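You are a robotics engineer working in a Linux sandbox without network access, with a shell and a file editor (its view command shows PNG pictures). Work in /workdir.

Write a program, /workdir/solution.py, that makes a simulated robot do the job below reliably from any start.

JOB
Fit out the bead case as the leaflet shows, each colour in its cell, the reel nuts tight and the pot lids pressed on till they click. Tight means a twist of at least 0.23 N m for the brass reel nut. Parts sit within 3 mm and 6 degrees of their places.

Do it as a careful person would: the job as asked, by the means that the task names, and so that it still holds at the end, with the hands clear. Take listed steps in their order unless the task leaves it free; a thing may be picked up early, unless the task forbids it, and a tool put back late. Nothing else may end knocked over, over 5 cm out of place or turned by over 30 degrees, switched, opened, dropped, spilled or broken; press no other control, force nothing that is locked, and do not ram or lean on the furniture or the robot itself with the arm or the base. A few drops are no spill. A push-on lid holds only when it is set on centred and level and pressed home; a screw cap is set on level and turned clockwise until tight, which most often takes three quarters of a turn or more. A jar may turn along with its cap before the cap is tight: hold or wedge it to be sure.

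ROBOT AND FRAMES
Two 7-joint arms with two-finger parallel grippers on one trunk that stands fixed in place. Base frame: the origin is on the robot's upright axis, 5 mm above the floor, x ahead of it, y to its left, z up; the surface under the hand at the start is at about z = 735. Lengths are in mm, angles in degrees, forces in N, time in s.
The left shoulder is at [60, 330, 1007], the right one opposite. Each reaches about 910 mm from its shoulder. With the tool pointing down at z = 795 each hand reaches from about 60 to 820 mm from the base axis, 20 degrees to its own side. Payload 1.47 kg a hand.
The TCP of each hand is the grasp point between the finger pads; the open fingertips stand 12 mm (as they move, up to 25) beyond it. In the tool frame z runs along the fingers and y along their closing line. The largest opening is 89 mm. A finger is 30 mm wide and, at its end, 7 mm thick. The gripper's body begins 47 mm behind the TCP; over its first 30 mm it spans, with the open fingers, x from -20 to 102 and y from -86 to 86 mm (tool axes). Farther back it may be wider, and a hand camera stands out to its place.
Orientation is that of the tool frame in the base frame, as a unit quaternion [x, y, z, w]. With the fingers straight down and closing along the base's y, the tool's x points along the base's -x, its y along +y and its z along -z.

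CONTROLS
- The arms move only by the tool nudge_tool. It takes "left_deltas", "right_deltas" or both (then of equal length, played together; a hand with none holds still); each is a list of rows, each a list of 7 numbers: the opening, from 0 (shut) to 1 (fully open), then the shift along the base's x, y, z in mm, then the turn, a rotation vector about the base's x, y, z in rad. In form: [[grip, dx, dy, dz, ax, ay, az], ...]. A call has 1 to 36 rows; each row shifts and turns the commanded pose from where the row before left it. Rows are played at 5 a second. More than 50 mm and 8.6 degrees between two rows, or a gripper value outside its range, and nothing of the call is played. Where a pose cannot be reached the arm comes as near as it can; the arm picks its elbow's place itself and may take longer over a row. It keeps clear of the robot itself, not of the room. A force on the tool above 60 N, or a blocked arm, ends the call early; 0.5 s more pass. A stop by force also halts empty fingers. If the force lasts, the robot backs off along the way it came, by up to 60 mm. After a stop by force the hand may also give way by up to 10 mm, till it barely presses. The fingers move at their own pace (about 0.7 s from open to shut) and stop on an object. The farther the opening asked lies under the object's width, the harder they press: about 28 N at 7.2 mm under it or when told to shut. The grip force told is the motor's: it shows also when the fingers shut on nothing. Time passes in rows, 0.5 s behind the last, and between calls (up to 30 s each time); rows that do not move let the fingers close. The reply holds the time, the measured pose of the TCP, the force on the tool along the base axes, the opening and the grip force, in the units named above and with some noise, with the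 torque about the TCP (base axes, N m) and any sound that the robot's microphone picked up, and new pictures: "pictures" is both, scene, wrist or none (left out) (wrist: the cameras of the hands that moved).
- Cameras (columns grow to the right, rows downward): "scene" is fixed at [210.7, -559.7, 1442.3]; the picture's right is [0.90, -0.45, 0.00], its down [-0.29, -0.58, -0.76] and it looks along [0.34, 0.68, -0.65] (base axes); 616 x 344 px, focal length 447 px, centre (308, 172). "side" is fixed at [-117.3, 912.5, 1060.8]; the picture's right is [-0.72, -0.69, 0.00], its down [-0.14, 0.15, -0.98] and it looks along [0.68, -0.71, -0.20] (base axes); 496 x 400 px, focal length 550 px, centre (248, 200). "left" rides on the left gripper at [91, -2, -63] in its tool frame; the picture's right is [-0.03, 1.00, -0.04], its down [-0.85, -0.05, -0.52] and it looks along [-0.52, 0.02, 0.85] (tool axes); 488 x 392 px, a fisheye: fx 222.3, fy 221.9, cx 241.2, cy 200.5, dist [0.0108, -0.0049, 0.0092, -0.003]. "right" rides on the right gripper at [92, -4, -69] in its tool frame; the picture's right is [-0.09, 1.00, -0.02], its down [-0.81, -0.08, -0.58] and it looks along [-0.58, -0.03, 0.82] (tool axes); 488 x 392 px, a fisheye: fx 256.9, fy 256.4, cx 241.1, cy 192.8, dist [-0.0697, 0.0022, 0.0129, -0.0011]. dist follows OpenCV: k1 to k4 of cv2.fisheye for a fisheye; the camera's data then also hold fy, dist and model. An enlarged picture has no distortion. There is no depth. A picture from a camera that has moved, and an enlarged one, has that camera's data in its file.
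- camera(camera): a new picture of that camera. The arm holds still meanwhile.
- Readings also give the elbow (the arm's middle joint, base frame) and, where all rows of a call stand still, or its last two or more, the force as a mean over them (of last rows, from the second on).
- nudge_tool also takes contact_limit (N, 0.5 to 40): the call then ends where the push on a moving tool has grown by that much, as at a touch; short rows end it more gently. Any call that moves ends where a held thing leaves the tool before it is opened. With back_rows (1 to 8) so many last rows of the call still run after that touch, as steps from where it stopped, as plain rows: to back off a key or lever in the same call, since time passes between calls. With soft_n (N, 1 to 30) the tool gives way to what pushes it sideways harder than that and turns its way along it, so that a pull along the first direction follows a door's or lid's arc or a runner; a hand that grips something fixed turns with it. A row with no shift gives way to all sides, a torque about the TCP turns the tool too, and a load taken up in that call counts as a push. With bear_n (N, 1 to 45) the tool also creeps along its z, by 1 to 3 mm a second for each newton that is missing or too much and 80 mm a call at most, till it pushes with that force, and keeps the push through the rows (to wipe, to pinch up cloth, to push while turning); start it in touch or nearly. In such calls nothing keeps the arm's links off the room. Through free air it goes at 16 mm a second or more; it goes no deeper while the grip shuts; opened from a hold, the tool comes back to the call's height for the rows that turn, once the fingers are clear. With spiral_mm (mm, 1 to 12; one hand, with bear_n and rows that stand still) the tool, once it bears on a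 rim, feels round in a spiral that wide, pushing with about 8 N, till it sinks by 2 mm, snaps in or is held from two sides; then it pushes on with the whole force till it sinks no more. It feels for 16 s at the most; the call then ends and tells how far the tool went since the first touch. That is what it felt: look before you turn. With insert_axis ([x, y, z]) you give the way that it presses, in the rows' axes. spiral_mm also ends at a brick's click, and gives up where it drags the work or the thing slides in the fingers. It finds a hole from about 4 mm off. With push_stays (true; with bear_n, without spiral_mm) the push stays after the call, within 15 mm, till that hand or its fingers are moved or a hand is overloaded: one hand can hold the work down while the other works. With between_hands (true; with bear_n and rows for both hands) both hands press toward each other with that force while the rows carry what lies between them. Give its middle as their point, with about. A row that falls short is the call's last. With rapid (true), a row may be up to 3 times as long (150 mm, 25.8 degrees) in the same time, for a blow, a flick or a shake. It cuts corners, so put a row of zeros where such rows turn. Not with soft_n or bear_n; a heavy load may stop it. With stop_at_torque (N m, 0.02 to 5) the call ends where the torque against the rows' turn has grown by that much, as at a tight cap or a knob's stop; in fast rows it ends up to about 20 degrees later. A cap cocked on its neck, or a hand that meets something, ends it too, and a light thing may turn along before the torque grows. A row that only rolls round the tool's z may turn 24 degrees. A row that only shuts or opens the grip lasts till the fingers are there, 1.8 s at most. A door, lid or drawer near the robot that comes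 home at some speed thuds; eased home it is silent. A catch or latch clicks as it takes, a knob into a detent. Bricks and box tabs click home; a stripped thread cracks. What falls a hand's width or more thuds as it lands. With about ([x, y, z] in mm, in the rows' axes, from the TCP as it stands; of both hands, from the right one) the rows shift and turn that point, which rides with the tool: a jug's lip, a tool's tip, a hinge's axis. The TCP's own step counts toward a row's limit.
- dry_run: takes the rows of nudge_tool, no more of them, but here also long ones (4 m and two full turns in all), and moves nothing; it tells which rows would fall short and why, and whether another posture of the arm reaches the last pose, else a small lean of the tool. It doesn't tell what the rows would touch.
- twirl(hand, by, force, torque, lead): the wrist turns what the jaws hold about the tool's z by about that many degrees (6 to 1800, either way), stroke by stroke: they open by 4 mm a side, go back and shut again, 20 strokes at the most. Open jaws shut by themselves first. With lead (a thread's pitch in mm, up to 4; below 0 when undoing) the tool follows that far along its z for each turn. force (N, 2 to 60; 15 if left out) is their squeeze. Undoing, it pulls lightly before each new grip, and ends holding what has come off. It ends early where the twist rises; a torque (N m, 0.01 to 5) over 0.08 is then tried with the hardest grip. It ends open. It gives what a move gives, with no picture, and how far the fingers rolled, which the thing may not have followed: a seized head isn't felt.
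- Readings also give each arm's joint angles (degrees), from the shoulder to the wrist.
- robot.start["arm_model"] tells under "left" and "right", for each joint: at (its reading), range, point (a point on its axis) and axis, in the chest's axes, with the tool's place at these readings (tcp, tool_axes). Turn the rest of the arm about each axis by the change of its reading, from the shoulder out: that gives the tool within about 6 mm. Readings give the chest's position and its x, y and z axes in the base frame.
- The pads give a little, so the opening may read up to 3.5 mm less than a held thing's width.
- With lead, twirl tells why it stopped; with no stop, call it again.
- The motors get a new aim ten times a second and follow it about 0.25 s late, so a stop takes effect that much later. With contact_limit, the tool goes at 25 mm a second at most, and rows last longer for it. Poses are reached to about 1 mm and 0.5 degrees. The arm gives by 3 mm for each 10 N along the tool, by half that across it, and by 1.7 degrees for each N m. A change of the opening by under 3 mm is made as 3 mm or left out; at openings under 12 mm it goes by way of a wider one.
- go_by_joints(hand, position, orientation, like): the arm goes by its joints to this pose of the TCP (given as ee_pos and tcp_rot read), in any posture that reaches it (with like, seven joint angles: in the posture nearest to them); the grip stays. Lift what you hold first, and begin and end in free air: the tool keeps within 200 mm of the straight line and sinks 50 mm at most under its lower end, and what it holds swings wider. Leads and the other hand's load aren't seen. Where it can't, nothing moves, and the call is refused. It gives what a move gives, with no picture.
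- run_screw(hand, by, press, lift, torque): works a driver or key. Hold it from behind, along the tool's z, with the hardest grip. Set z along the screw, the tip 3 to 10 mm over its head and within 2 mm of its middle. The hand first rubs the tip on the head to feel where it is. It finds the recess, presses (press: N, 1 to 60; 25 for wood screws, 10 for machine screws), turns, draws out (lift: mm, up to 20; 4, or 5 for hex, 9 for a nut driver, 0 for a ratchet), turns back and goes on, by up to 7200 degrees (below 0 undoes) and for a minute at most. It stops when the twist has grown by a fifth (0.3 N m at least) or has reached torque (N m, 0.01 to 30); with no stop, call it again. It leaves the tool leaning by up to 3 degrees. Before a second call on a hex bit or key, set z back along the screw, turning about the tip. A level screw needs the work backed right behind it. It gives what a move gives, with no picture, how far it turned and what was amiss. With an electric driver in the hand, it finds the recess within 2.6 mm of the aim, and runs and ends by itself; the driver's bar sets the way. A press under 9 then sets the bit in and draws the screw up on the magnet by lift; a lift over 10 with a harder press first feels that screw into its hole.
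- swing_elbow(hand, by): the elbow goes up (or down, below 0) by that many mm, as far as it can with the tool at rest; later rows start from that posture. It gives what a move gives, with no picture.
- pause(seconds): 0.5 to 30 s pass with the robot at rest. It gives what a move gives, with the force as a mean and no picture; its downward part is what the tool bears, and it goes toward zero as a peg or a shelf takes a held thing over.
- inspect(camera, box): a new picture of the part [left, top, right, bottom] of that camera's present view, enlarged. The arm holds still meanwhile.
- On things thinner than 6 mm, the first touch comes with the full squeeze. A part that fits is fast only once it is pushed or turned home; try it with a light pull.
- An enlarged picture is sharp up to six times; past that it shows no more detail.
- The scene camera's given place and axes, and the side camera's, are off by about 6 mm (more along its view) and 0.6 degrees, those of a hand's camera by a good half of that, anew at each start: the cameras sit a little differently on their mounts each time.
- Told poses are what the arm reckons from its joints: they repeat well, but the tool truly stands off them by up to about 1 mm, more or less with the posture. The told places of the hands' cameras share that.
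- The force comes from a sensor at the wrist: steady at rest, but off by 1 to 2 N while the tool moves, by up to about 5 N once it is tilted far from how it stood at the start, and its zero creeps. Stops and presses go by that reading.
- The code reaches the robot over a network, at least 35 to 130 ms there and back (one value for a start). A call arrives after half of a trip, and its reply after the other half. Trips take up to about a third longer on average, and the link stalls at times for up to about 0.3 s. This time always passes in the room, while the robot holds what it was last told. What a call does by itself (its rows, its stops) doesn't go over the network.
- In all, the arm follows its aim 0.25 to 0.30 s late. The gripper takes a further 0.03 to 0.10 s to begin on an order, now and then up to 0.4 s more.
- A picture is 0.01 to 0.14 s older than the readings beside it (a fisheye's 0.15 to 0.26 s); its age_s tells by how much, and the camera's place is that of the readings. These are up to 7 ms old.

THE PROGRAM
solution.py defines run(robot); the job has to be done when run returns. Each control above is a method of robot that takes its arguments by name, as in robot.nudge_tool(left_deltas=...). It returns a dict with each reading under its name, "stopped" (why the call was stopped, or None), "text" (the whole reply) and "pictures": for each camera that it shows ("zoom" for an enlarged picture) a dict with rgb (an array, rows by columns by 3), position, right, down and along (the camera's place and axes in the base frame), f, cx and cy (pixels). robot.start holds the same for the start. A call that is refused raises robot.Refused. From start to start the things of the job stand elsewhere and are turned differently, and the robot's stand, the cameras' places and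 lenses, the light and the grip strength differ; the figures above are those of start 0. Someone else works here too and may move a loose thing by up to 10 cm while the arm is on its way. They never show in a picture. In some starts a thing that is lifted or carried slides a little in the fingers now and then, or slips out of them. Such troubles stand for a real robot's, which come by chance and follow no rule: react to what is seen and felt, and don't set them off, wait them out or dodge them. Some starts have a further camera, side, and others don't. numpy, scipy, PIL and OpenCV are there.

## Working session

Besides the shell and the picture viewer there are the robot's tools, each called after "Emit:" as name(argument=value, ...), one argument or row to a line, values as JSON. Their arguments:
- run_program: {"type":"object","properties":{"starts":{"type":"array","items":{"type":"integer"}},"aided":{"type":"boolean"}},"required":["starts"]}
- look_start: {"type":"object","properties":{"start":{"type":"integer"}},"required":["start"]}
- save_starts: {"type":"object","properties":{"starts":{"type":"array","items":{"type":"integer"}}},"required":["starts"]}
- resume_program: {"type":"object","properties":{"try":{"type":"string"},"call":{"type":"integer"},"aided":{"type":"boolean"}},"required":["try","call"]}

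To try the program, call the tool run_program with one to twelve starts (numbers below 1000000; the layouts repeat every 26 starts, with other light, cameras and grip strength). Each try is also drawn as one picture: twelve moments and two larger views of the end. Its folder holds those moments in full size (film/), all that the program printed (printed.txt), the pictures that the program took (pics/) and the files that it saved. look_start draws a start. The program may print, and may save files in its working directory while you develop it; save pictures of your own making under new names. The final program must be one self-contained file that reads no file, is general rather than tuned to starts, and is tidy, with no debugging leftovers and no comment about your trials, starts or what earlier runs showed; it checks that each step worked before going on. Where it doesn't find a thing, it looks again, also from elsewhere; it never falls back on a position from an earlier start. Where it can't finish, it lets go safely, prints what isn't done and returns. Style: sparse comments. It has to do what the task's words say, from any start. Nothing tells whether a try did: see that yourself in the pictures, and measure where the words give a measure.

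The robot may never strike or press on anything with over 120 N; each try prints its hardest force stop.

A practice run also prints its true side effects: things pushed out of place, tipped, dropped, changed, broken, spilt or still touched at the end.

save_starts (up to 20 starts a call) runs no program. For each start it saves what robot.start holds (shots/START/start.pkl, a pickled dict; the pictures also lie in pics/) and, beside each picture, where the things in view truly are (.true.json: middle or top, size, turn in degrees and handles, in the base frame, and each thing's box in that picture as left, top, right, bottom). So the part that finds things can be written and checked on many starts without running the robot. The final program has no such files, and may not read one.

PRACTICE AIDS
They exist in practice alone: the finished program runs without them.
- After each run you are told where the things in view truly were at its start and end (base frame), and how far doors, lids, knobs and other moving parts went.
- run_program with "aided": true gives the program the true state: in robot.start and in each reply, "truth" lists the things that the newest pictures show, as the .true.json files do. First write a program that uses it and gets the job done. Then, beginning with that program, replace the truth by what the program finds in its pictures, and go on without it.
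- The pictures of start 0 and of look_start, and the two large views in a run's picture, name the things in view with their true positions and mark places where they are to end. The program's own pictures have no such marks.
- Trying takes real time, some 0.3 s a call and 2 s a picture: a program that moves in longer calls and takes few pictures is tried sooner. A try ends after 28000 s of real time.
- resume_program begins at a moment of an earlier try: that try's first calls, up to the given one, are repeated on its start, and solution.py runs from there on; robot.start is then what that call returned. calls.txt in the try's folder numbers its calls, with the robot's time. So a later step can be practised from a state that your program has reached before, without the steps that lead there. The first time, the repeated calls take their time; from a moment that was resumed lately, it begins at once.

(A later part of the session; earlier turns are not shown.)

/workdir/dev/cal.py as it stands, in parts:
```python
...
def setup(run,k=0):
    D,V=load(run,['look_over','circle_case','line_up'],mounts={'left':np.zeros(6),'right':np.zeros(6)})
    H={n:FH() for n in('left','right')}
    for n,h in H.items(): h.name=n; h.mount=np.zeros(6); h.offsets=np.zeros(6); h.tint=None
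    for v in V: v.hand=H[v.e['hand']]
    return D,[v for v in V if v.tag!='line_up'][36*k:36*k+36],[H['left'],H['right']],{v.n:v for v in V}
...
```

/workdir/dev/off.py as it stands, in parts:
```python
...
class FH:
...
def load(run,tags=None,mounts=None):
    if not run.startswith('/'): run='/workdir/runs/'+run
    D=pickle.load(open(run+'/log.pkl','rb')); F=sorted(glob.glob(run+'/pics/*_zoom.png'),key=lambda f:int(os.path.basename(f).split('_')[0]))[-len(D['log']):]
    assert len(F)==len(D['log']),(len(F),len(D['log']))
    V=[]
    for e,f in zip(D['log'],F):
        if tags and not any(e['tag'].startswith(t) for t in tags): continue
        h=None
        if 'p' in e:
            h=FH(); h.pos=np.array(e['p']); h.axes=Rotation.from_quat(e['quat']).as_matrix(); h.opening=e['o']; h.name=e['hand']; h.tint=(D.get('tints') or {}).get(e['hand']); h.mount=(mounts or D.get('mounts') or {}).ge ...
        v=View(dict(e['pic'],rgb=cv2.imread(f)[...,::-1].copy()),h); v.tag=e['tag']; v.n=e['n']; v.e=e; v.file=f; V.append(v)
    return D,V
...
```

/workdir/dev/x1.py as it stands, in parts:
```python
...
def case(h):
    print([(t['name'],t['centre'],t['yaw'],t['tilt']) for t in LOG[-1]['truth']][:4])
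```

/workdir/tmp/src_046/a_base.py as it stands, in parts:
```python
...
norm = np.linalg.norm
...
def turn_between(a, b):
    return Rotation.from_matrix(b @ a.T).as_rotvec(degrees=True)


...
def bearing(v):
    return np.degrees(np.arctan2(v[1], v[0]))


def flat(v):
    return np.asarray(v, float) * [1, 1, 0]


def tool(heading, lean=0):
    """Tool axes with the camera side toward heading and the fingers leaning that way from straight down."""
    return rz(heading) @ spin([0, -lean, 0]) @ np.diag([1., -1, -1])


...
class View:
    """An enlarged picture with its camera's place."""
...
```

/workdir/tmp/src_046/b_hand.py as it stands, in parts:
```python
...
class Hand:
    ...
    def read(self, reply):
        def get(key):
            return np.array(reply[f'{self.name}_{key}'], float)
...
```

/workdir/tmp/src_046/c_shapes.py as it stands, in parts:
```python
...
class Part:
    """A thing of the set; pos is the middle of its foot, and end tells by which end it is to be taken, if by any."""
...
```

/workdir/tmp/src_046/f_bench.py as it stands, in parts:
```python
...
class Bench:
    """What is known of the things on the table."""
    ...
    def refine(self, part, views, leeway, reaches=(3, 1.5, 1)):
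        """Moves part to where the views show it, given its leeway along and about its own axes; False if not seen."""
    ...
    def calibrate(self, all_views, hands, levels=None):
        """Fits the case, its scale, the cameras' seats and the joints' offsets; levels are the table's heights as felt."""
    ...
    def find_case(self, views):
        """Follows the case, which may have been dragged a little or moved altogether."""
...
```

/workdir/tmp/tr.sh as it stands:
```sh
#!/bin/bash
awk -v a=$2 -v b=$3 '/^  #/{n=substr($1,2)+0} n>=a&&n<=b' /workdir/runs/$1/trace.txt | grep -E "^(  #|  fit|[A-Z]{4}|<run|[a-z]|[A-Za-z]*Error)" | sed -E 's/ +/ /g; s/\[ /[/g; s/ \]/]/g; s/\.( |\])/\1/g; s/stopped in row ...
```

```bash
cd /workdir && ls runs/046_start128; grep -v nudge_tool runs/046_start128/calls.txt | awk '$1>80{printf "%s:%s%s ", $1, int($2), ($4=="inspect"?"":"J")}' | cut -c1-900; echo; ls runs/046_start128/pics | grep zoom.png | sed 's/_zoom.png//' | sort -n | tr '\n' ' ' | cut -c1-200; echo; tmp/tr.sh 047_start128 84 112 165 | grep -v "fit fitted\|fit off_seat" | cut -c1-165; grep "^case" runs/047_start128/trace.txt | sed -E 's/ +/ /g'
```

```text
calls.txt
film
film.png
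pics
printed.txt
solution.py
82:193 95:208 97:210 330:463J 332:465 333:465 335:468 336:468 338:471 339:471 341:473 342:473 344:476 345:476 347:478 348:479 349:481J 351:484 352:484 354:486 355:486 357:489 358:489 360:491 361:492 363:494 364:494 366:497 367:497 369:516 372:528J 374:535 376:540 378:546 380:549 408:601J 410:605 412:607 439:637 441:642 443:644 454:658 456:661 715:935J 717:938 718:938 720:941 721:941 723:944 724:944 726:946 727:946 729:949 730:949 732:951 733:952 734:953J 736:956 737:956 739:958 740:958 742:961 743:961 745:964 746:964 748:966 749:966 751:969 752:969 754:974J 756:977 757:977 759:980 760:980 762:982 763:982 765:985 766:985 768:988 769:988 771:990 772:990 773:992J 775:995 776:995 778:998 779:998 781:1000 782:1000 784:1003 785:1003 787:1006 788:1006 790:1008 791:1008 793:1014J 795:1017 796:1017 798:1020 799:1020 801:1022 802:1022 804:1025 805:1025 807:1028 808:1028 810:1030 811:1030 812:1033J

007 008 010 011 014 015 017 018 021 022 024 025 029 030 033 034 036 037 040 041 043 044 047 048 050 053 055 058 060 063 070 072 075 077 080 082 099 101 115 117 367 368 370 371 373 374 376 377 379 380 

 #84 t192 R ease<grip<pick [663.7 -9 803] [81.6 0.1] F [0 0 0.1] T 0.01 o 16.7
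 #85 t192 R ease<grip<pick [663.2 -8.1 801.8] [81.6 0.1] F [0.1 -0.2 -0.2] T 0.01 o 16.7
 #86 t193 R ease<grip<pick [663.8 -9.2 800.8] [81.6 0.1] F [-0.1 0.1 -0.1] T 0.01 o 16.7
 #87 t194 R ease<grip<pick [663.2 -8.1 800.8] [81.1 -0.3] F [-0.3 -0.3 0] T 0.01 o 16.7
 #88 t195 R ease<grip<pick [663.7 -8.9 800.8] [81.6 0.1] F [0 0.3 -0.1] T 0.0 o 16.7
 #89 t196 R ease<grip<pick [663.8 -9.1 800.8] [81.6 0.1] F [0 0.2 -0.1] T 0.0 o 16.7
 #90 t198 R lower<grip<pick [663.4 -9.4 783.1] [81.6 0.1] F [0 0 -0.1] T 0.02 o 16.7
 #91 t200 R rest<jaws<grip [663.4 -9.3 783.3] [81.6 0.1] F [-0.3 -0.4 1.5] T 0.0 o 4.0 g 25.9
 #92 t201 R pick<do_step [662.8 -8.6 789.2] [81.6 0.1] F [0 0 -0.2] T 0.0 o 4.0
 #93 t202 R pick<do_step [663.2 -9 819.3] [81.6 0.1] F [-0.1 -0.1 -0.2] T 0.0 o 4.0
 #94 t205 R go<travel<line_up [541.4 11.9 881] [76.4 0.2] F [0.3 -0.1 -0.1] T 0.01 o 4.0
 fit see_load<line_up long divider [95] share 0.93 d [0.01 0.19 0] [0 0 0] at [546.6 37.88 838.63] ERR [-0.34 -0.14 -0.37]
 #96 t208 R go<line_up [541.4 12.2 823.4] [76.4 0.2] F [-0.2 0 -0.4] T 0.01 o 4.0
 fit see_load<line_up long divider [97] share 0.90 d [0 -0.12 0] [0 0 0] at [546.55 38.15 781.02] ERR [-0.39 -0.87 -0.98]
 fit line_up case [97] share 0.85 d [-0.06 -0.25 -0.21] [0 0 -0.03] at [546.91 38.02 734.5] ERR [-0.09 0.02 -1.5]
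 #98 t209 R ease [541.9 12.4 821.3] [76.4 -0.2] F [-0.2 0.3 -0.3] T 0.02 o 4.0
 #99 t210 R ease [541.6 12.1 820] [76.4 0.5] F [0.1 -0.1 -0.2] T 0.0 o 4.0
 #100 t211 R lower [541.4 12.4 814.3] [76.4 0.5] F [-0.2 0.2 -0.4] T -0.01 o 4.0 TOUCH5
 #101 t212 R lower [541.6 12.6 813.5] [76.4 0.5] F [-0.1 0.1 -0.2] T -0.02 o 4.0
 #102 t213 R lower [541.5 12.4 813.2] [76.4 0.4] F [-0.1 0 -0.5] T 0.0 o 4.0 TOUCH2
 #103 t214 R lower [541.5 12.1 811.6] [76.4 0.5] F [0.2 -0.2 -0.4] T 0.01 o 4.0
 #104 t217 R lower [541.7 11.9 785.2] [76.4 0.2] F [0 -0.2 0.6] T 0.01 o 4.0
 #105 t218 R lower [541.7 12 785.1] [76.4 0.1] F [0.1 0 1.7] T 0.02 o 4.0
 #106 t219 R lower [541.6 12 785] [76.4 0.2] F [0.1 -0.3 4.2] T 0.05 o 4.0
 #107 t220 R lower [541.6 12 785] [76.4 0.2] F [-2.4 -1.3 10.9] T 0.0 o 4.0
 #108 t222 R let_up<let_go [542.6 12.4 786.4] [76.4 0.4] F [-1 -0.7 -0.7] T 0.01 o 4.0
 #109 t223 R rest<jaws<withdraw [542.8 12.6 786.7] [76.4 0.3] F [-0.3 -0.2 -0.3] T 0.02 o 12.8 g 0.1
 #110 t225 R withdraw<let_go [542.7 12.2 822] [76.4 0.5] F [0.3 -0.4 -0.1] T 0.01 o 12.8
 #111 t229 R go<travel<off_seat [548.1 37 862.9] [-13.8 -0.2] F [-0.1 -0.2 -0.3] T 0.01 o 70.0
case [547.14 37.69 735.3 ] -103.69177731876312 1.0536710995652694 [array([-0.74, -2.83, 4.96, 0.34, -0.14, 0.18]), array([ 0.25, -2.78, 3.75, -0.37, 0.07, -0.31])]
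```

```bash
cd /workdir && python - <<'E'
import glob,cv2,numpy as np,json
F=sorted(glob.glob('runs/046_start128/pics/*_zoom.png'),key=lambda f:int(f.split('/')[-1].split('_')[0]))
N=[int(l.split()[0]) for l in open('runs/046_start128/calls.txt') if 'inspect' in l]; M=dict(zip(N,F)); print(len(F),len(N))
ims=[]
for n in (97,380,456,439):
    im=cv2.imread(M[n]); ims.append(cv2.resize(im,(400,400),interpolation=cv2.INTER_AREA))
cv2.imwrite('tmp/a.png',np.hstack(ims))
E
cat > solution.py <<'E'
import numpy as np
from scipy.spatial.transform import Rotation as R
def run(robot):
    def show(r):
        m=R.from_quat(r['right_tcp_rot']).as_matrix()
        print(r['right_ee_pos'],np.degrees([np.arctan2(m[0,1],-m[1,1]),m[2,0],m[2,1]]).round(1),r['right_ft_force'],r['right_opening'],(r.get('stopped') or '')[:20])
    show(robot.start)
    r=robot.camera(camera='right')
    for t in r.get('truth',[]):
        if 'case' in t['name'] or 'long' in t['name']: print({k:v for k,v in t.items() if k not in('box',)})
    for k in range(5): show(robot.nudge_tool(right_deltas=[[0,0,0,-2,0,0,0]]*3,contact_limit=2.5))
E
```

```text
196 196
```

View /workdir/tmp/a.png

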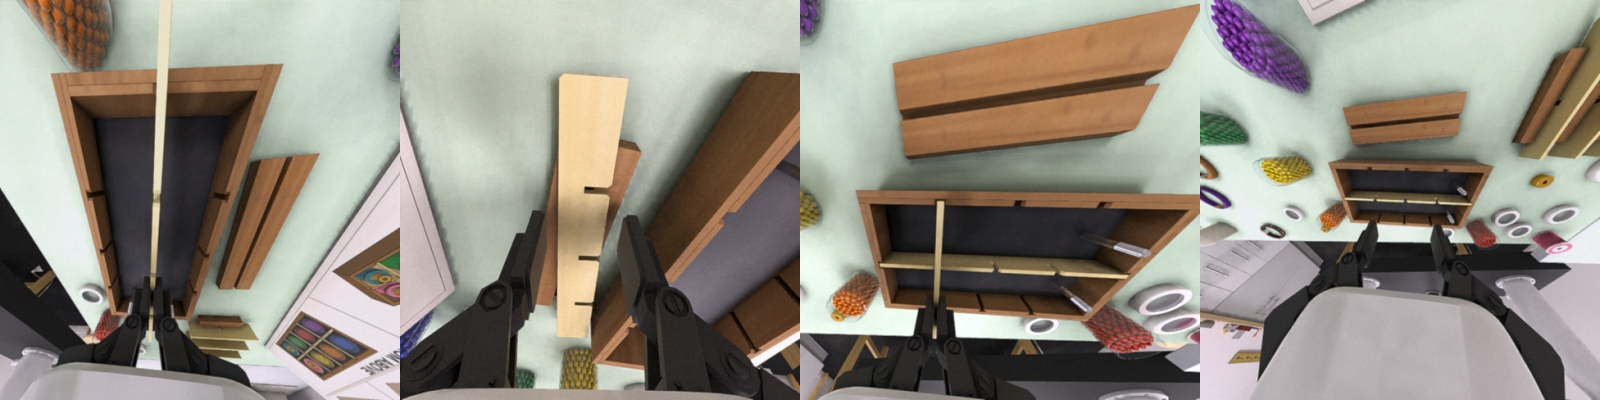

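Emit:
resume_program(
  try="046_start128",
  call=99,
  aided=true,
)

```text
start 128: the program ran to its end; ended at 219 s after 6 calls; force stops 0; side effects: case long is still touched; picture: runs/048_start128/film.png
truly, at the start (base frame, mm): oak bead case middle [547.0, 38.0, 765.0], turned -104.0 degrees; long divider middle [666.0, 17.0, 757.0], turned -99.0 degrees; short divider middle [641.0, -175.0, 757.0], turned 169.0 degrees; short divider middle [633.0, -217.0, 757.0], turned 169.0 degrees; short divider middle [625.0, -260.0, 757.0], turned 169.0 degrees; blue bead pot middle [826.0, 140.0, 764.0], turned -39.0 degrees; orange bead pot middle [529.0, 212.0, 764.0], turned 76.0 degrees; yellow bead pot middle [646.0, 235.0, 764.0], turned -151.0 degrees; purple bead pot middle [753.0, 150.0, 764.0], turned -50.0 degrees; red bead pot middle [417.0, -126.0, 764.0], turned -38.0 degrees; green bead pot middle [725.0, 314.0, 764.0], turned 68.0 degrees; teal cord reel middle [852.0, 409.0, 754.0], turned 64.0 degrees; pink cord reel middle [349.0, -303.0, 754.0], turned -134.0 degrees; white pot lid middle [541.0, 354.0, 742.0], turned 154.0 degrees; white pot lid middle [433.0, -292.0, 742.0], turned 80.0 degrees; white pot lid middle [406.0, -51.0, 742.0], turned -92.0 degrees
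truly, at the end (base frame, mm): oak bead case middle [547.0, 38.0, 765.0], turned -104.0 degrees; long divider middle [549.0, 40.0, 789.0], turned -104.0 degrees; short divider middle [641.0, -175.0, 757.0], turned 169.0 degrees; short divider middle [633.0, -217.0, 757.0], turned 169.0 degrees; short divider middle [625.0, -260.0, 757.0], turned 169.0 degrees; blue bead pot middle [826.0, 140.0, 764.0], turned -39.0 degrees; orange bead pot middle [529.0, 212.0, 764.0], turned 76.0 degrees; yellow bead pot middle [646.0, 235.0, 764.0], turned -151.0 degrees; purple bead pot middle [753.0, 150.0, 764.0], turned -50.0 degrees; red bead pot middle [417.0, -126.0, 764.0], turned -38.0 degrees; green bead pot middle [725.0, 314.0, 764.0], turned 68.0 degrees; teal cord reel middle [852.0, 409.0, 754.0], turned 64.0 degrees; pink cord reel middle [349.0, -303.0, 754.0], turned -134.0 degrees; white pot lid middle [541.0, 354.0, 742.0], turned 154.0 degrees; white pot lid middle [433.0, -292.0, 742.0], turned 80.0 degrees; white pot lid middle [406.0, -51.0, 742.0], turned -92.0 degrees
[542.7, 13.4, 821.5] [75.7 -0.1  0.1] [0.2, 0.0, -0.4] 4.0 
{'name': 'oak bead case', 'centre': [547.0, 38.0, 765.0], 'size': [254.0, 134.0, 57.0], 'yaw': -104.0, 'tilt': 0, 'foot_top_z': [736.0, 793.0]}
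{'name': 'long divider', 'centre': [549.0, 40.0, 796.0], 'size': [242.0, 4.0, 31.0], 'yaw': -104.0, 'tilt': 0, 'foot_top_z': [780.0, 811.0]}
[542.8, 13.2, 815.8] [75.7 -0.1  0.3] [0.0, 0.0, -0.4] 4.0 
[543.4, 13.1, 815.3] [75.7  0.   0.2] [0.0, -0.3, 0.2] 4.0 stopped in row 2 (ri
[542.7, 13.3, 814.5] [75.8  0.3  0.2] [-0.6, -0.2, 1.3] 4.0 stopped in row 3 (ri
[543.4, 13.9, 814.0] [75.8  0.4  0.2] [0.2, 0.3, 1.1] 4.0 stopped in row 3 (ri
[543.4, 13.4, 814.4] [75.8  0.3  0.2] [-0.5, -0.5, 1.1] 4.0 stopped in row 2 (ri
```

```bash
cd /workdir && paste <(sed -n 62,82p runs/046_start128/calls.txt | awk '{print $1,$2,substr($4,1,3)}') <(sed -n 62,82p runs/047_start128/calls.txt| awk '{print $2,substr($4,1,3)}') | tr '\n\t' '; '; echo; tmp/tr.sh 047_start128 62 82 150 | grep "feel<\|fit grip"; cat dev/cal.py
```

```text
62 98.1 nud 96.3 nud;63 98.1 ins 96.4 ins;64 102.6 nud 100.8 nud;65 102.7 ins 100.9 ins;66 107.1 nud 105.3 nud;67 107.2 ins 105.4 ins;68 143.6 nud 141.4 nud;69 148.0 nud 146.0 nud;70 149.1 nud 147.1 nud;71 150.4 nud 148.3 nud;72 152.2 nud 150.0 nud;73 155.4 nud 153.5 nud;74 156.6 go_ 154.5 go_;75 163.1 nud 161.0 nud;76 167.5 nud 165.4 nud;77 168.8 nud 166.6 nud;78 170.0 nud 167.8 nud;79 190.5 nud 187.4 nud;80 190.6 ins 187.5 ins;81 193.1 nud 189.9 nud;82 193.1 ins 190.0 ins;
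 #69 t146 L feel<feel_level<get_bearings [439.2 181.4 760.9] [-15.2 0] F [0.2 0.1 0.4] T 0.01 o 0.0 TOUCH20
 #70 t147 L feel<feel_level<get_bearings [439.2 181.4 760.9] [-15.2 0] F [-0.3 0.6 0.4] T 0.0 o 0.0 TOUCH3
 #76 t165 R feel<feel_level<get_bearings [439.6 179.7 761.6] [60.1 0.1] F [-0.3 -0.4 0.1] T 0.02 o 0.0 TOUCH19
 #77 t167 R feel<feel_level<get_bearings [439.6 179.9 761.6] [60.1 0.1] F [0 0.1 0.5] T 0.02 o 0.0 TOUCH3
 fit grip<pick long divider [80] share 0.81 d [0.02 -0.08 0.01] [0 0 0.05] at [666.51 16.94 740.25] ERR [0.51 -0.06 -0.75]
 fit grip<pick long divider [82] share 0.78 d [-0.01 0.2 0.23] [0 0 0.05] at [666.31 16.96 740.48] ERR [0.31 -0.04 -0.52]
 fit grip<pick long divider [80, 82] share 0.87 d [-0.04 0.1 0.19] [0 0 0.03] at [666.4 16.91 740.44] ERR [0.4 -0.09 -0.56]
exec(open('/workdir/dev/off.py').read())
def setup(run,k=0):
    D,V=load(run,['look_over','circle_case','line_up'],mounts={'left':np.zeros(6),'right':np.zeros(6)})
    H={n:FH() for n in('left','right')}
    for n,h in H.items(): h.name=n; h.mount=np.zeros(6); h.offsets=np.zeros(6); h.tint=None
    for v in V: v.hand=H[v.e['hand']]
    return D,[v for v in V if v.tag!='line_up'][36*k:36*k+36],[H['left'],H['right']],{v.n:v for v in V}
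def held(D,b,A,mounts):
    out={'left':[],'right':[]}
    for f in D['fits']:
        if f['who'].startswith('see_load') and f['kind'] in ('long divider','short divider','lid','reel'):
            v=A[f['views'][0]]; v.correct(mounts[v.hand.name],np.zeros(6)); p=Part(f['kind'],f['p0']); p.axes=f['a0']
            if b.refine(p,[v],[5,3,0.1,0,0,0],(8,4,2,1)): out[v.hand.name].append((p.pos-v.tool[0])@v.tool[1][:,1])
    return np.array([np.median(o) if o else np.nan for o in out.values()])
if __name__=='__main__':
  for a in sys.argv[1:]:
    run,k=a.split(':'); D,V,H,A=setup(run,int(k))
    b=Bench(V[:24]); j=job_at(D).bench; t=time.time()
    try: b.calibrate(V,H); print(a,b.case.pos-j.case.pos,round(b.scale,3),'maxoff',*[abs(h.offsets).max().round(2) for h in H],'held old',held(D,b,A,D['mounts']),'new',held(D,b,A,{h.name:h.mount for h in H}),round(time.time()-t),flush=True)
    except Lost as e: print(a,'FAIL',round(time.time()-t,1))
```

```bash
cd /workdir && cat > tmp/c1.py <<'E'
exec(open('/workdir/dev/cal.py').read().split("if __name__")[0])
import json
F=sorted(glob.glob('/workdir/runs/046_start128/pics/*_zoom.png'),key=lambda f:int(f.split('/')[-1].split('_')[0]))
def setup46():
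    D,V,H,A=setup('047_start128')
    for v,f in zip(V,F):
        j=json.load(open(f[:-3]+'json')); j=j.get('camera',j) if isinstance(j.get('camera'),dict) else j
        h=FH(); h.pos,h.axes,h.opening=v.tool; h.linkage=lambda:v.linkage; h.mount=h.offsets=np.zeros(6)
        w=View(dict(j,rgb=cv2.imread(f)[...,::-1].copy()),h); w.hand=v.hand; v.__dict__.update(w.__dict__)
    return D,V,H,A
_fit=fit
def fit(*a,**k):
    x,s=_fit(*a,**k)
    if len(x)>20: print(round(s,2),end=' ')
    return x,s
if __name__=='__main__':
  for D,V,H,A in (setup46(),setup('047_start128')):
    b=Bench(V[:24])
    for lv in (None,[735.9,736.6]):
        b.calibrate(V,H,lv); print('\n',b.case.pos,round(bearing(b.case.axes[:,0]),2),round(b.scale,4),*[h.mount for h in H],*[abs(h.offsets).max().round(2) for h in H])
E
python tmp/c1.py 2>&1 | tail -12 | sed -E 's/ +/ /g'
```

```text
0.73 0.73 0.73 0.73 0.73 0.73 0.73 0.73 0.73 0.73 
 [547.14 37.44 736.46] -103.73 1.0542 [-0.8 -2.21 4.04 0.36 -0.17 0.21] [-0.05 -2.13 2.36 -0.39 0.13 -0.26] 0.05 0.17
0.73 
 [547.14 37.43 736.25] -103.75 1.0541 [-0.81 -2.65 4.52 0.32 -0.18 0.23] [-0.06 -2.04 2.26 -0.38 0.13 -0.25] 0.05 0.17
0.72 0.73 0.73 0.72 0.72 0.72 0.73 0.72 0.73 0.73 
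 [547.13 37.69 735.83] -103.7 1.0535 [-0.73 -2.67 4.82 0.35 -0.14 0.18] [ 0.15 -2.12 3.1 -0.32 0.07 -0.29] 0.07 0.17
0.73 
 [547.12 37.69 736.25] -103.71 1.0535 [-0.71 -2.63 4.76 0.36 -0.15 0.18] [ 0.08 -1.6 2.48 -0.29 0.06 -0.26] 0.07 0.17
```

```bash
cd /workdir && cat > tmp/c2.py <<'E'
exec(open('/workdir/tmp/c1.py').read().split("if __name__=='__main__':\n  for D")[0])
D,V=load('047_start128')
for v,f in list(zip(V,F))[34:40]:
    j=json.load(open(f[:-3]+'json')); j=j.get('camera',j) if isinstance(j.get('camera'),dict) else j
    A=np.array([j['right'],j['down'],j['along']]).T; u,_,vt=np.linalg.svd(A)
    print(v.n,v.tag,np.array(j['position'])-v.told[0],turn_between(v.told[1],u@vt))
E
python tmp/c2.py
```

```text
65 circle_case [-0.4 -0.1 -0.3] [0.11 0.13 0.03]
67 circle_case [-0.3  0.7  0.2] [-0.31  0.08 -0.05]
80 grip [ 0.1  1.2 -0.8] [0.04 0.29 0.5 ]
82 grip [-0.7 -1.2 -0.1] [0.16 0.06 0.48]
95 line_up [-0.6  0.2  0.4] [-0.   -0.52 -0.11]
97 line_up [0.6 0.6 1.2] [-0.06 -0.5  -0.12]
```

```bash
cd /workdir && python - <<'E'
import numpy as np
for run,a,b in (('046',96,150),('046',405,440),('046',452,480),('047',96,111)):
    T={int(l.split()[0]):float(l.split()[1]) for l in open(f'runs/{run}_start128/calls.txt') if l[0].isdigit()}
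    print(run,a,' '.join(f'{T[k]-T[k-1]:.1f}'+(f'[{k}]' if k%10==0 else '') for k in range(a,b)))
E
cat > tmp/c3.py <<'E'
exec(open('/workdir/tmp/c1.py').read().split("if __name__=='__main__':\n  for D")[0])
D,V,H,A=setup46(); b=Bench(V[:24]); b.calibrate(V,H); b.calibrate(V,H,[735.9,736.2]); print()
N=[int(l.split()[0]) for l in open('runs/046_start128/calls.txt') if 'inspect' in l]; M=dict(zip(N,F))
ref=A[97]; lp=(ref.told[0]-ref.tool[0])@ref.tool[1]
for n in (95,97,410,412,439,454,456):
    j=json.load(open(M[n][:-3]+'json')); h=FH(); h.axes=tool(76 if n<400 else -14 if n>420 else 76); h.pos=j['position']-h.axes@lp; h.opening=4; h.linkage=lambda:ref.linkage; h.mount,h.offsets,h.tint=H[1].mount,H[1].offsets*(n<100),H[1].tint
    v=View(dict(j,rgb=cv2.imread(M[n])[...,::-1].copy()),h)
    try: b.find_case([v]); print(n,h.pos,b.case.pos,round(bearing(b.case.axes[:,0]),2),round(b.case.share,2))
    except Lost: print(n,'lost')
    if n<100:
        p=Part('long divider',h.pos+[6.3,25.2,-42.4],76); print('   ',b.refine(p,[v],[5,.5,.1,0,0,0],(8,4,2,1)),p.pos,p.share)
E
python tmp/c3.py 2>&1 | tail -10
```

```text
046 96 2.3 0.1 1.0 0.9 0.8[100] 0.8 0.8 0.9 1.2 0.9 1.1 0.8 0.9 0.8 0.8[110] 0.8 0.9 0.8 0.8 0.9 1.0 1.0 1.0 1.1 0.8[120] 0.8 0.8 0.9 0.8 0.8 0.9 1.1 0.9 0.8 0.8[130] 0.9 1.0 1.0 1.0 1.1 0.8 0.8 0.9 0.8 0.8[140] 0.8 0.9 1.2 0.8 0.9 0.8 1.0 1.0 1.1
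046 405 1.9 1.2 4.0 2.8 3.5 0.0[410] 2.4 0.0 1.1 0.9 0.8 0.9 0.8 0.8 1.4 0.8[420] 0.9 0.8 1.0 1.0 0.9 0.8 1.2 0.9 3.0 0.9[430] 0.8 0.9 0.8 1.0 1.0 1.1 1.4 4.2 0.1
046 452 1.5 3.6 0.1 2.3 0.1 1.0 0.9 0.8 0.8[460] 0.8 1.7 0.8 0.8 0.9 0.8 1.0 1.3 0.8 0.8[470] 0.8 0.9 0.8 0.8 0.8 1.1 0.9 0.8 0.8
047 96 2.3 0.1 1.0 0.8 1.6[100] 0.8 1.0 0.9 3.4 0.8 0.8 0.9 1.8 1.8 1.5[110]
0.73 0.73 0.73 0.73 0.73 0.73 0.73 0.73 0.73 0.73 0.74 
95 [540.    11.75 881.57] [548.52  38.71 736.  ] -104.13 0.8
    True [546.55  36.89 839.17] 0.7142857142857143
97 [541.4   12.75 824.87] [547.15  37.7  735.98] -103.7 0.85
    True [547.66  37.98 782.47] 0.6904761904761905
410 [539.1    7.55 883.67] [548.16  32.92 737.14] -103.14 0.8
412 [539.1    8.15 827.47] [547.82  33.31 737.2 ] -103.1 0.87
439 [547.65  36.4  861.27] [548.34  33.89 737.05] -103.03 0.71
454 [534.45 100.4  879.47] [548.45  33.58 737.22] -103.07 0.88
456 [532.05 100.   823.47] [548.53  34.03 737.3 ] -103.08 0.83
```

```bash
cd /workdir && cat > tmp/c4.py <<'E'
exec(open('/workdir/dev/off.py').read())
rows=[]; J=[]
for run in sorted(glob.glob('/workdir/runs/04[1257]_*')):
    try: D=pickle.load(open(run+'/log.pkl','rb'))
    except Exception: continue
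    jump={}
    for hand in ('left','right'):
        E=[e for e in D['log'] if e['hand']==hand]
        L=np.array([(e['pic']['position']-np.array(e['p']))@Rotation.from_quat(e['quat']).as_matrix() for e in E])
        for e,d in zip(E,norm(L-np.median(L,axis=0),axis=1)): jump[e['n']]=d
    E={e['n']:e for e in D['log']}; r=[]
    for f in D['fits']:
        if f['who'].startswith('line_up') and f['kind']=='case':
            n=f['views'][0]; r.append((norm(flat(f['pos']-f['p0'])),abs(turn_between(f['a0'],f['axes'])[2]),jump.get(n-2,0),jump[n],run[-12:],n,E[n]['hand'][0],E[n]['pic'].get('age_s')))
    rows+=r; J+=list(jump.values())
print('jump pct',np.percentile(J,[50,90,99,100]),'first-vs-second pct',np.percentile([r[0] for r in rows],[50,90,99,100]),np.percentile([r[1] for r in rows],[50,90,99,100]),len(rows))
for r in sorted(rows)[::-1][:10]: print(np.array(r[:4]),*r[4:])
print(np.corrcoef([r[0] for r in rows],[max(r[2:4]) for r in rows])[0,1])
E
python tmp/c4.py
```

```text
jump pct [0.27 0.43 0.6  1.16] first-vs-second pct [0.28 0.57 0.87 1.43] [0.03 0.06 0.24 0.44] 612
[1.43 0.04 0.25 0.3 ] 042_start107 947 r 0.241
[1.11 0.07 0.81 0.27] 045_start125 1018 r 0.247
[1.03 0.21 0.35 0.36] 042_start107 555 r 0.246
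[0.95 0.06 0.35 0.27] /041_start38 1031 l 0.227
[0.94 0.03 0.35 0.15] 042_start110 818 r 0.22
[0.9  0.02 0.12 0.22] 045_start123 919 l 0.184
[0.87 0.05 0.65 0.59] 042_start113 713 l 0.223
[0.87 0.1  0.31 0.27] 042_start104 990 l 0.238
[0.86 0.11 0.91 0.24] 045_start123 748 l 0.169
[0.86 0.04 0.25 0.19] 042_start104 884 l 0.225
0.11854182590168426
```

```bash
cd /workdir && cat > solution.py <<'E'
import numpy as np
from scipy.spatial.transform import Rotation as R
def run(robot):
    def show(r):
        m=R.from_quat(r['right_tcp_rot']).as_matrix()
        print(r['right_ee_pos'],np.degrees([np.arctan2(m[0,1],-m[1,1]),m[2,0],m[2,1]]).round(1),r['right_ft_force'],r['right_wrist_torque'],(r.get('stopped') or '')[:16])
    def truth():
        for t in robot.camera(camera='right').get('truth',[]):
            if ('case' in t['name'] or 'divider' in t['name']) and t['centre'][1]>0: print(t['name'],t['centre'],t['yaw'],t['tilt'],t['foot_top_z'])
    show(robot.start); truth()
    for k in range(10): show(robot.nudge_tool(right_deltas=[[0,0,0,-1.5,0,0,0]]))
    truth()
E
```

```text
(no output)
```

Emit:
resume_program(
  try="046_start128",
  call=462,
  aided=true,
)

```text
start 128: the program ran to its end; ended at 675 s after 12 calls; force stops 0; side effects: case cross0 is still touched; picture: runs/049_start128/film.png
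truly, at the start (base frame, mm): oak bead case middle [547.0, 38.0, 765.0], turned -104.0 degrees; long divider middle [666.0, 17.0, 757.0], turned -99.0 degrees; short divider middle [641.0, -175.0, 757.0], turned 169.0 degrees; short divider middle [633.0, -217.0, 757.0], turned 169.0 degrees; short divider middle [625.0, -260.0, 757.0], turned 169.0 degrees; blue bead pot middle [826.0, 140.0, 764.0], turned -39.0 degrees; orange bead pot middle [529.0, 212.0, 764.0], turned 76.0 degrees; yellow bead pot middle [646.0, 235.0, 764.0], turned -151.0 degrees; purple bead pot middle [753.0, 150.0, 764.0], turned -50.0 degrees; red bead pot middle [417.0, -126.0, 764.0], turned -38.0 degrees; green bead pot middle [725.0, 314.0, 764.0], turned 68.0 degrees; teal cord reel middle [852.0, 409.0, 754.0], turned 64.0 degrees; pink cord reel middle [349.0, -303.0, 754.0], turned -134.0 degrees; white pot lid middle [541.0, 354.0, 742.0], turned 154.0 degrees; white pot lid middle [433.0, -292.0, 742.0], turned 80.0 degrees; white pot lid middle [406.0, -51.0, 742.0], turned -92.0 degrees
truly, at the end (base frame, mm): oak bead case middle [547.0, 34.0, 765.0], turned -103.0 degrees; long divider middle [634.0, -398.0, 738.0], turned -180.0 degrees; short divider middle [560.0, 92.0, 773.0], turned 167.0 degrees; short divider middle [633.0, -217.0, 757.0], turned 169.0 degrees; short divider middle [625.0, -259.0, 757.0], turned 169.0 degrees; blue bead pot middle [826.0, 140.0, 764.0], turned -39.0 degrees; orange bead pot middle [529.0, 212.0, 764.0], turned 76.0 degrees; yellow bead pot middle [646.0, 235.0, 764.0], turned -151.0 degrees; purple bead pot middle [753.0, 150.0, 764.0], turned -50.0 degrees; red bead pot middle [417.0, -126.0, 764.0], turned -38.0 degrees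; green bead pot middle [725.0, 314.0, 764.0], turned 68.0 degrees; teal cord reel middle [852.0, 409.0, 754.0], turned 64.0 degrees; pink cord reel middle [349.0, -303.0, 754.0], turned -134.0 degrees; white pot lid middle [541.0, 354.0, 742.0], turned 154.0 degrees; white pot lid middle [433.0, -292.0, 742.0], turned 80.0 degrees; white pot lid middle [406.0, -51.0, 742.0], turned -92.0 degrees
[533.1, 98.3, 807.7] [-13.2  -0.1  -0.7] [-0.7, -0.2, -0.4] [-0.06, -0.1, -0.06] stopped in row 4
oak bead case [547.0, 34.0, 765.0] -103.0 0 [736.0, 793.0]
short divider [561.0, 92.0, 788.0] 167.0 1 [772.0, 803.0]
[532.8, 98.5, 807.1] [-13.4   0.   -0.6] [-0.6, -1.5, 0.4] [-0.05, -0.13, -0.13] 
[532.4, 98.5, 805.5] [-13.3   0.   -0.7] [-1.1, -0.9, 0.0] [-0.07, -0.18, -0.1] 
[532.4, 98.4, 804.0] [-13.2   0.   -0.7] [-0.7, -0.5, -0.2] [-0.01, -0.12, -0.04] 
[532.1, 98.3, 801.7] [-13.2   0.   -0.7] [-0.6, -0.1, -0.3] [-0.04, -0.1, -0.03] 
[532.3, 98.4, 800.7] [-13.2   0.   -0.7] [-0.5, -0.1, -0.1] [-0.02, -0.08, -0.01] 
[532.2, 98.2, 799.4] [-13.1   0.   -0.7] [-0.8, -0.1, 0.1] [-0.01, -0.13, 0.0] 
[532.0, 98.2, 797.3] [-13.1   0.   -0.7] [-0.8, -0.1, -0.1] [-0.01, -0.12, -0.01] 
[532.1, 98.3, 796.0] [-13.1   0.   -0.7] [-0.7, 0.0, -0.3] [0.01, -0.11, 0.0] 
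[531.8, 98.1, 794.8] [-13.1   0.   -0.7] [-0.6, 0.0, -0.5] [0.02, -0.12, 0.01] 
[531.9, 98.1, 792.9] [-13.1   0.   -0.7] [-0.4, 0.2, -0.4] [0.0, -0.08, 0.02] 
oak bead case [547.0, 34.0, 765.0] -103.0 0 [736.0, 793.0]
short divider [560.0, 92.0, 773.0] 167.0 1 [757.0, 788.0]
```

```bash
cd /workdir && tmp/tr.sh 045_start122 131 160 110 | sed -E 's/ t[0-9]+ L//; s/ o 4.[0-9]//; s/ T -?0.[0-9]+//' | tr '\n' ';' | cut -c1-2100; echo; echo; tmp/tr.sh 045_start122 160 344 110 | grep -B1 let_up | grep lower | awk '{printf "%s %s; ", $7, $13}'; echo;  tmp/tr.sh 045_start122 343 344 120; tmp/tr.sh 045_start122 398 404 110 | grep lower
```

```text
 #131 ease [522.9 277.2 824.6] [4.2 0.3] F [-0.1 -0.6 -0.5]; #132 ease [523.9 276.2 822.9] [4.2 -0.1] F [0.2 -0.5 -0.4]; #133 ease [523.9 275.8 822.2] [4.2 0] F [-0.5 -0.5 -0.4]; #134 ease [523.7 275.8 822.1] [4.4 0.6] F [-0.3 -0.6 -0.4]; #135 ease [523.7 277.2 821.1] [4.4 0] F [-0.3 -0.5 -0.2]; #136 ease [523.7 276.1 820.9] [4.4 0] F [-0.2 -0.6 -0.5]; #137 lower [522.8 275.7 816.6] [4.4 -0.1] F [-0.2 -0.3 -0.3] TOUCH4; #138 lower [523 275.7 816.4] [4.4 0] F [-1.7 -0.1 2.2]; #139 lower [522.9 276 816.1] [4.1 0.2] F [-1.7 0.7 5.7]; #140 let_up [522.8 276.2 816] [4.2 0.1] F [-0.8 -0.4 -0.1]; #141 put_in<do_step [523.7 276.2 821.8] [4.2 0.1] F [-0.4 0 -0.3]; #142 ease [523.9 276.2 819.8] [4.2 0.1] F [-0.5 -0.6 -0.5]; #143 ease [525 276.2 818.7] [4.2 0.1] F [-0.3 -0.3 -0.4]; #144 lower [525.3 276 817.6] [4.2 0.1] F [-0.2 -0.4 0.3] TOUCH3; #145 lower [525.8 275.9 817.2] [4.2 0.3] F [-0.1 -0.6 1.2]; #146 lower [525.2 276.1 815.8] [4.2 0.7] F [-0.4 -0.3 3.6]; #147 lower [524.9 276.4 815] [4.2 0.8] F [0.1 0.2 5.3]; #148 lower [524.2 276.6 812.1] [4.2 0.9] F [1.2 -0.2 3.4]; #149 lower [524 276.6 810.7] [4.2 0.9] F [1.4 -0.3 4.1]; #150 lower [524.1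 276.6 809] [4.2 1.1] F [2.6 -0.3 4.7]; #151 lower [520.3 276.9 803.7] [4.2 0.2] F [-1.5 -0.3 1.4]; #152 lower [521.1 276.6 803.3] [4.2 0.3] F [-0.7 -0.2 3.6]; #153 lower [521 276.7 802.9] [4.1 0.7] F [-0.3 -1.4 6]; #154 let_up [520.4 276.6 803.5] [4.2 0.3] F [0.1 -0.3 1.3]; #155 let_up [520.4 276.6 803.6] [4.2 0.2] F [0 -0.4 0.5]; #156 put_in<do_step [520.9 276.8 808] [4.2 0.1] F [-0.2 -0.5 -0.5]; #157 ease [523.5 277.1 807.1] [4.2 0.1] F [0 -0.4 -0.2]; #158 ease [524.3 278.2 807] [4.2 0.7] F [-0.2 -0.4 -0.4]; #159 ease [524.5 277.3 806] [4.2 0.1] F [-0.1 -0.3 0]; #160 ease [524.7 277.2 805.7] [4.2 0.2] F [-0.6 -0.2 1.4];


799.1] 6.4]; 797.8] 6.7]; 797.2] 9.1]; 797.7] 5.9]; 798] 7.1]; 798.5] 9.4]; 798.4] 5.7]; 798.1] 8.8]; 797.7] 5.7]; 797.6] 8.7]; 797.6] 9]; 797.8] 5.8]; 798.1] 8.6]; 798.2] 8.7]; 798.8] 5.7]; 
 #343 t448 L put_in<do_step [525.7 274.9 848.7] [4.2 0] F [0.1 -0.5 -0.2] T 0.0 o 4.3
TROUBLE Trouble the short divider does not go in
 #344 t452 L go<travel<set_down [635.8 508.7 867.4] [-19.9 0.1] F [0.5 -0.5 -0.2] T 0.0 o 4.3
 #400 t541 L lower [517.7 273.7 790.3] [4.6 10] F [0.3 -0.5 -0.1] T 0.02 o 4.1 TOUCH19
```

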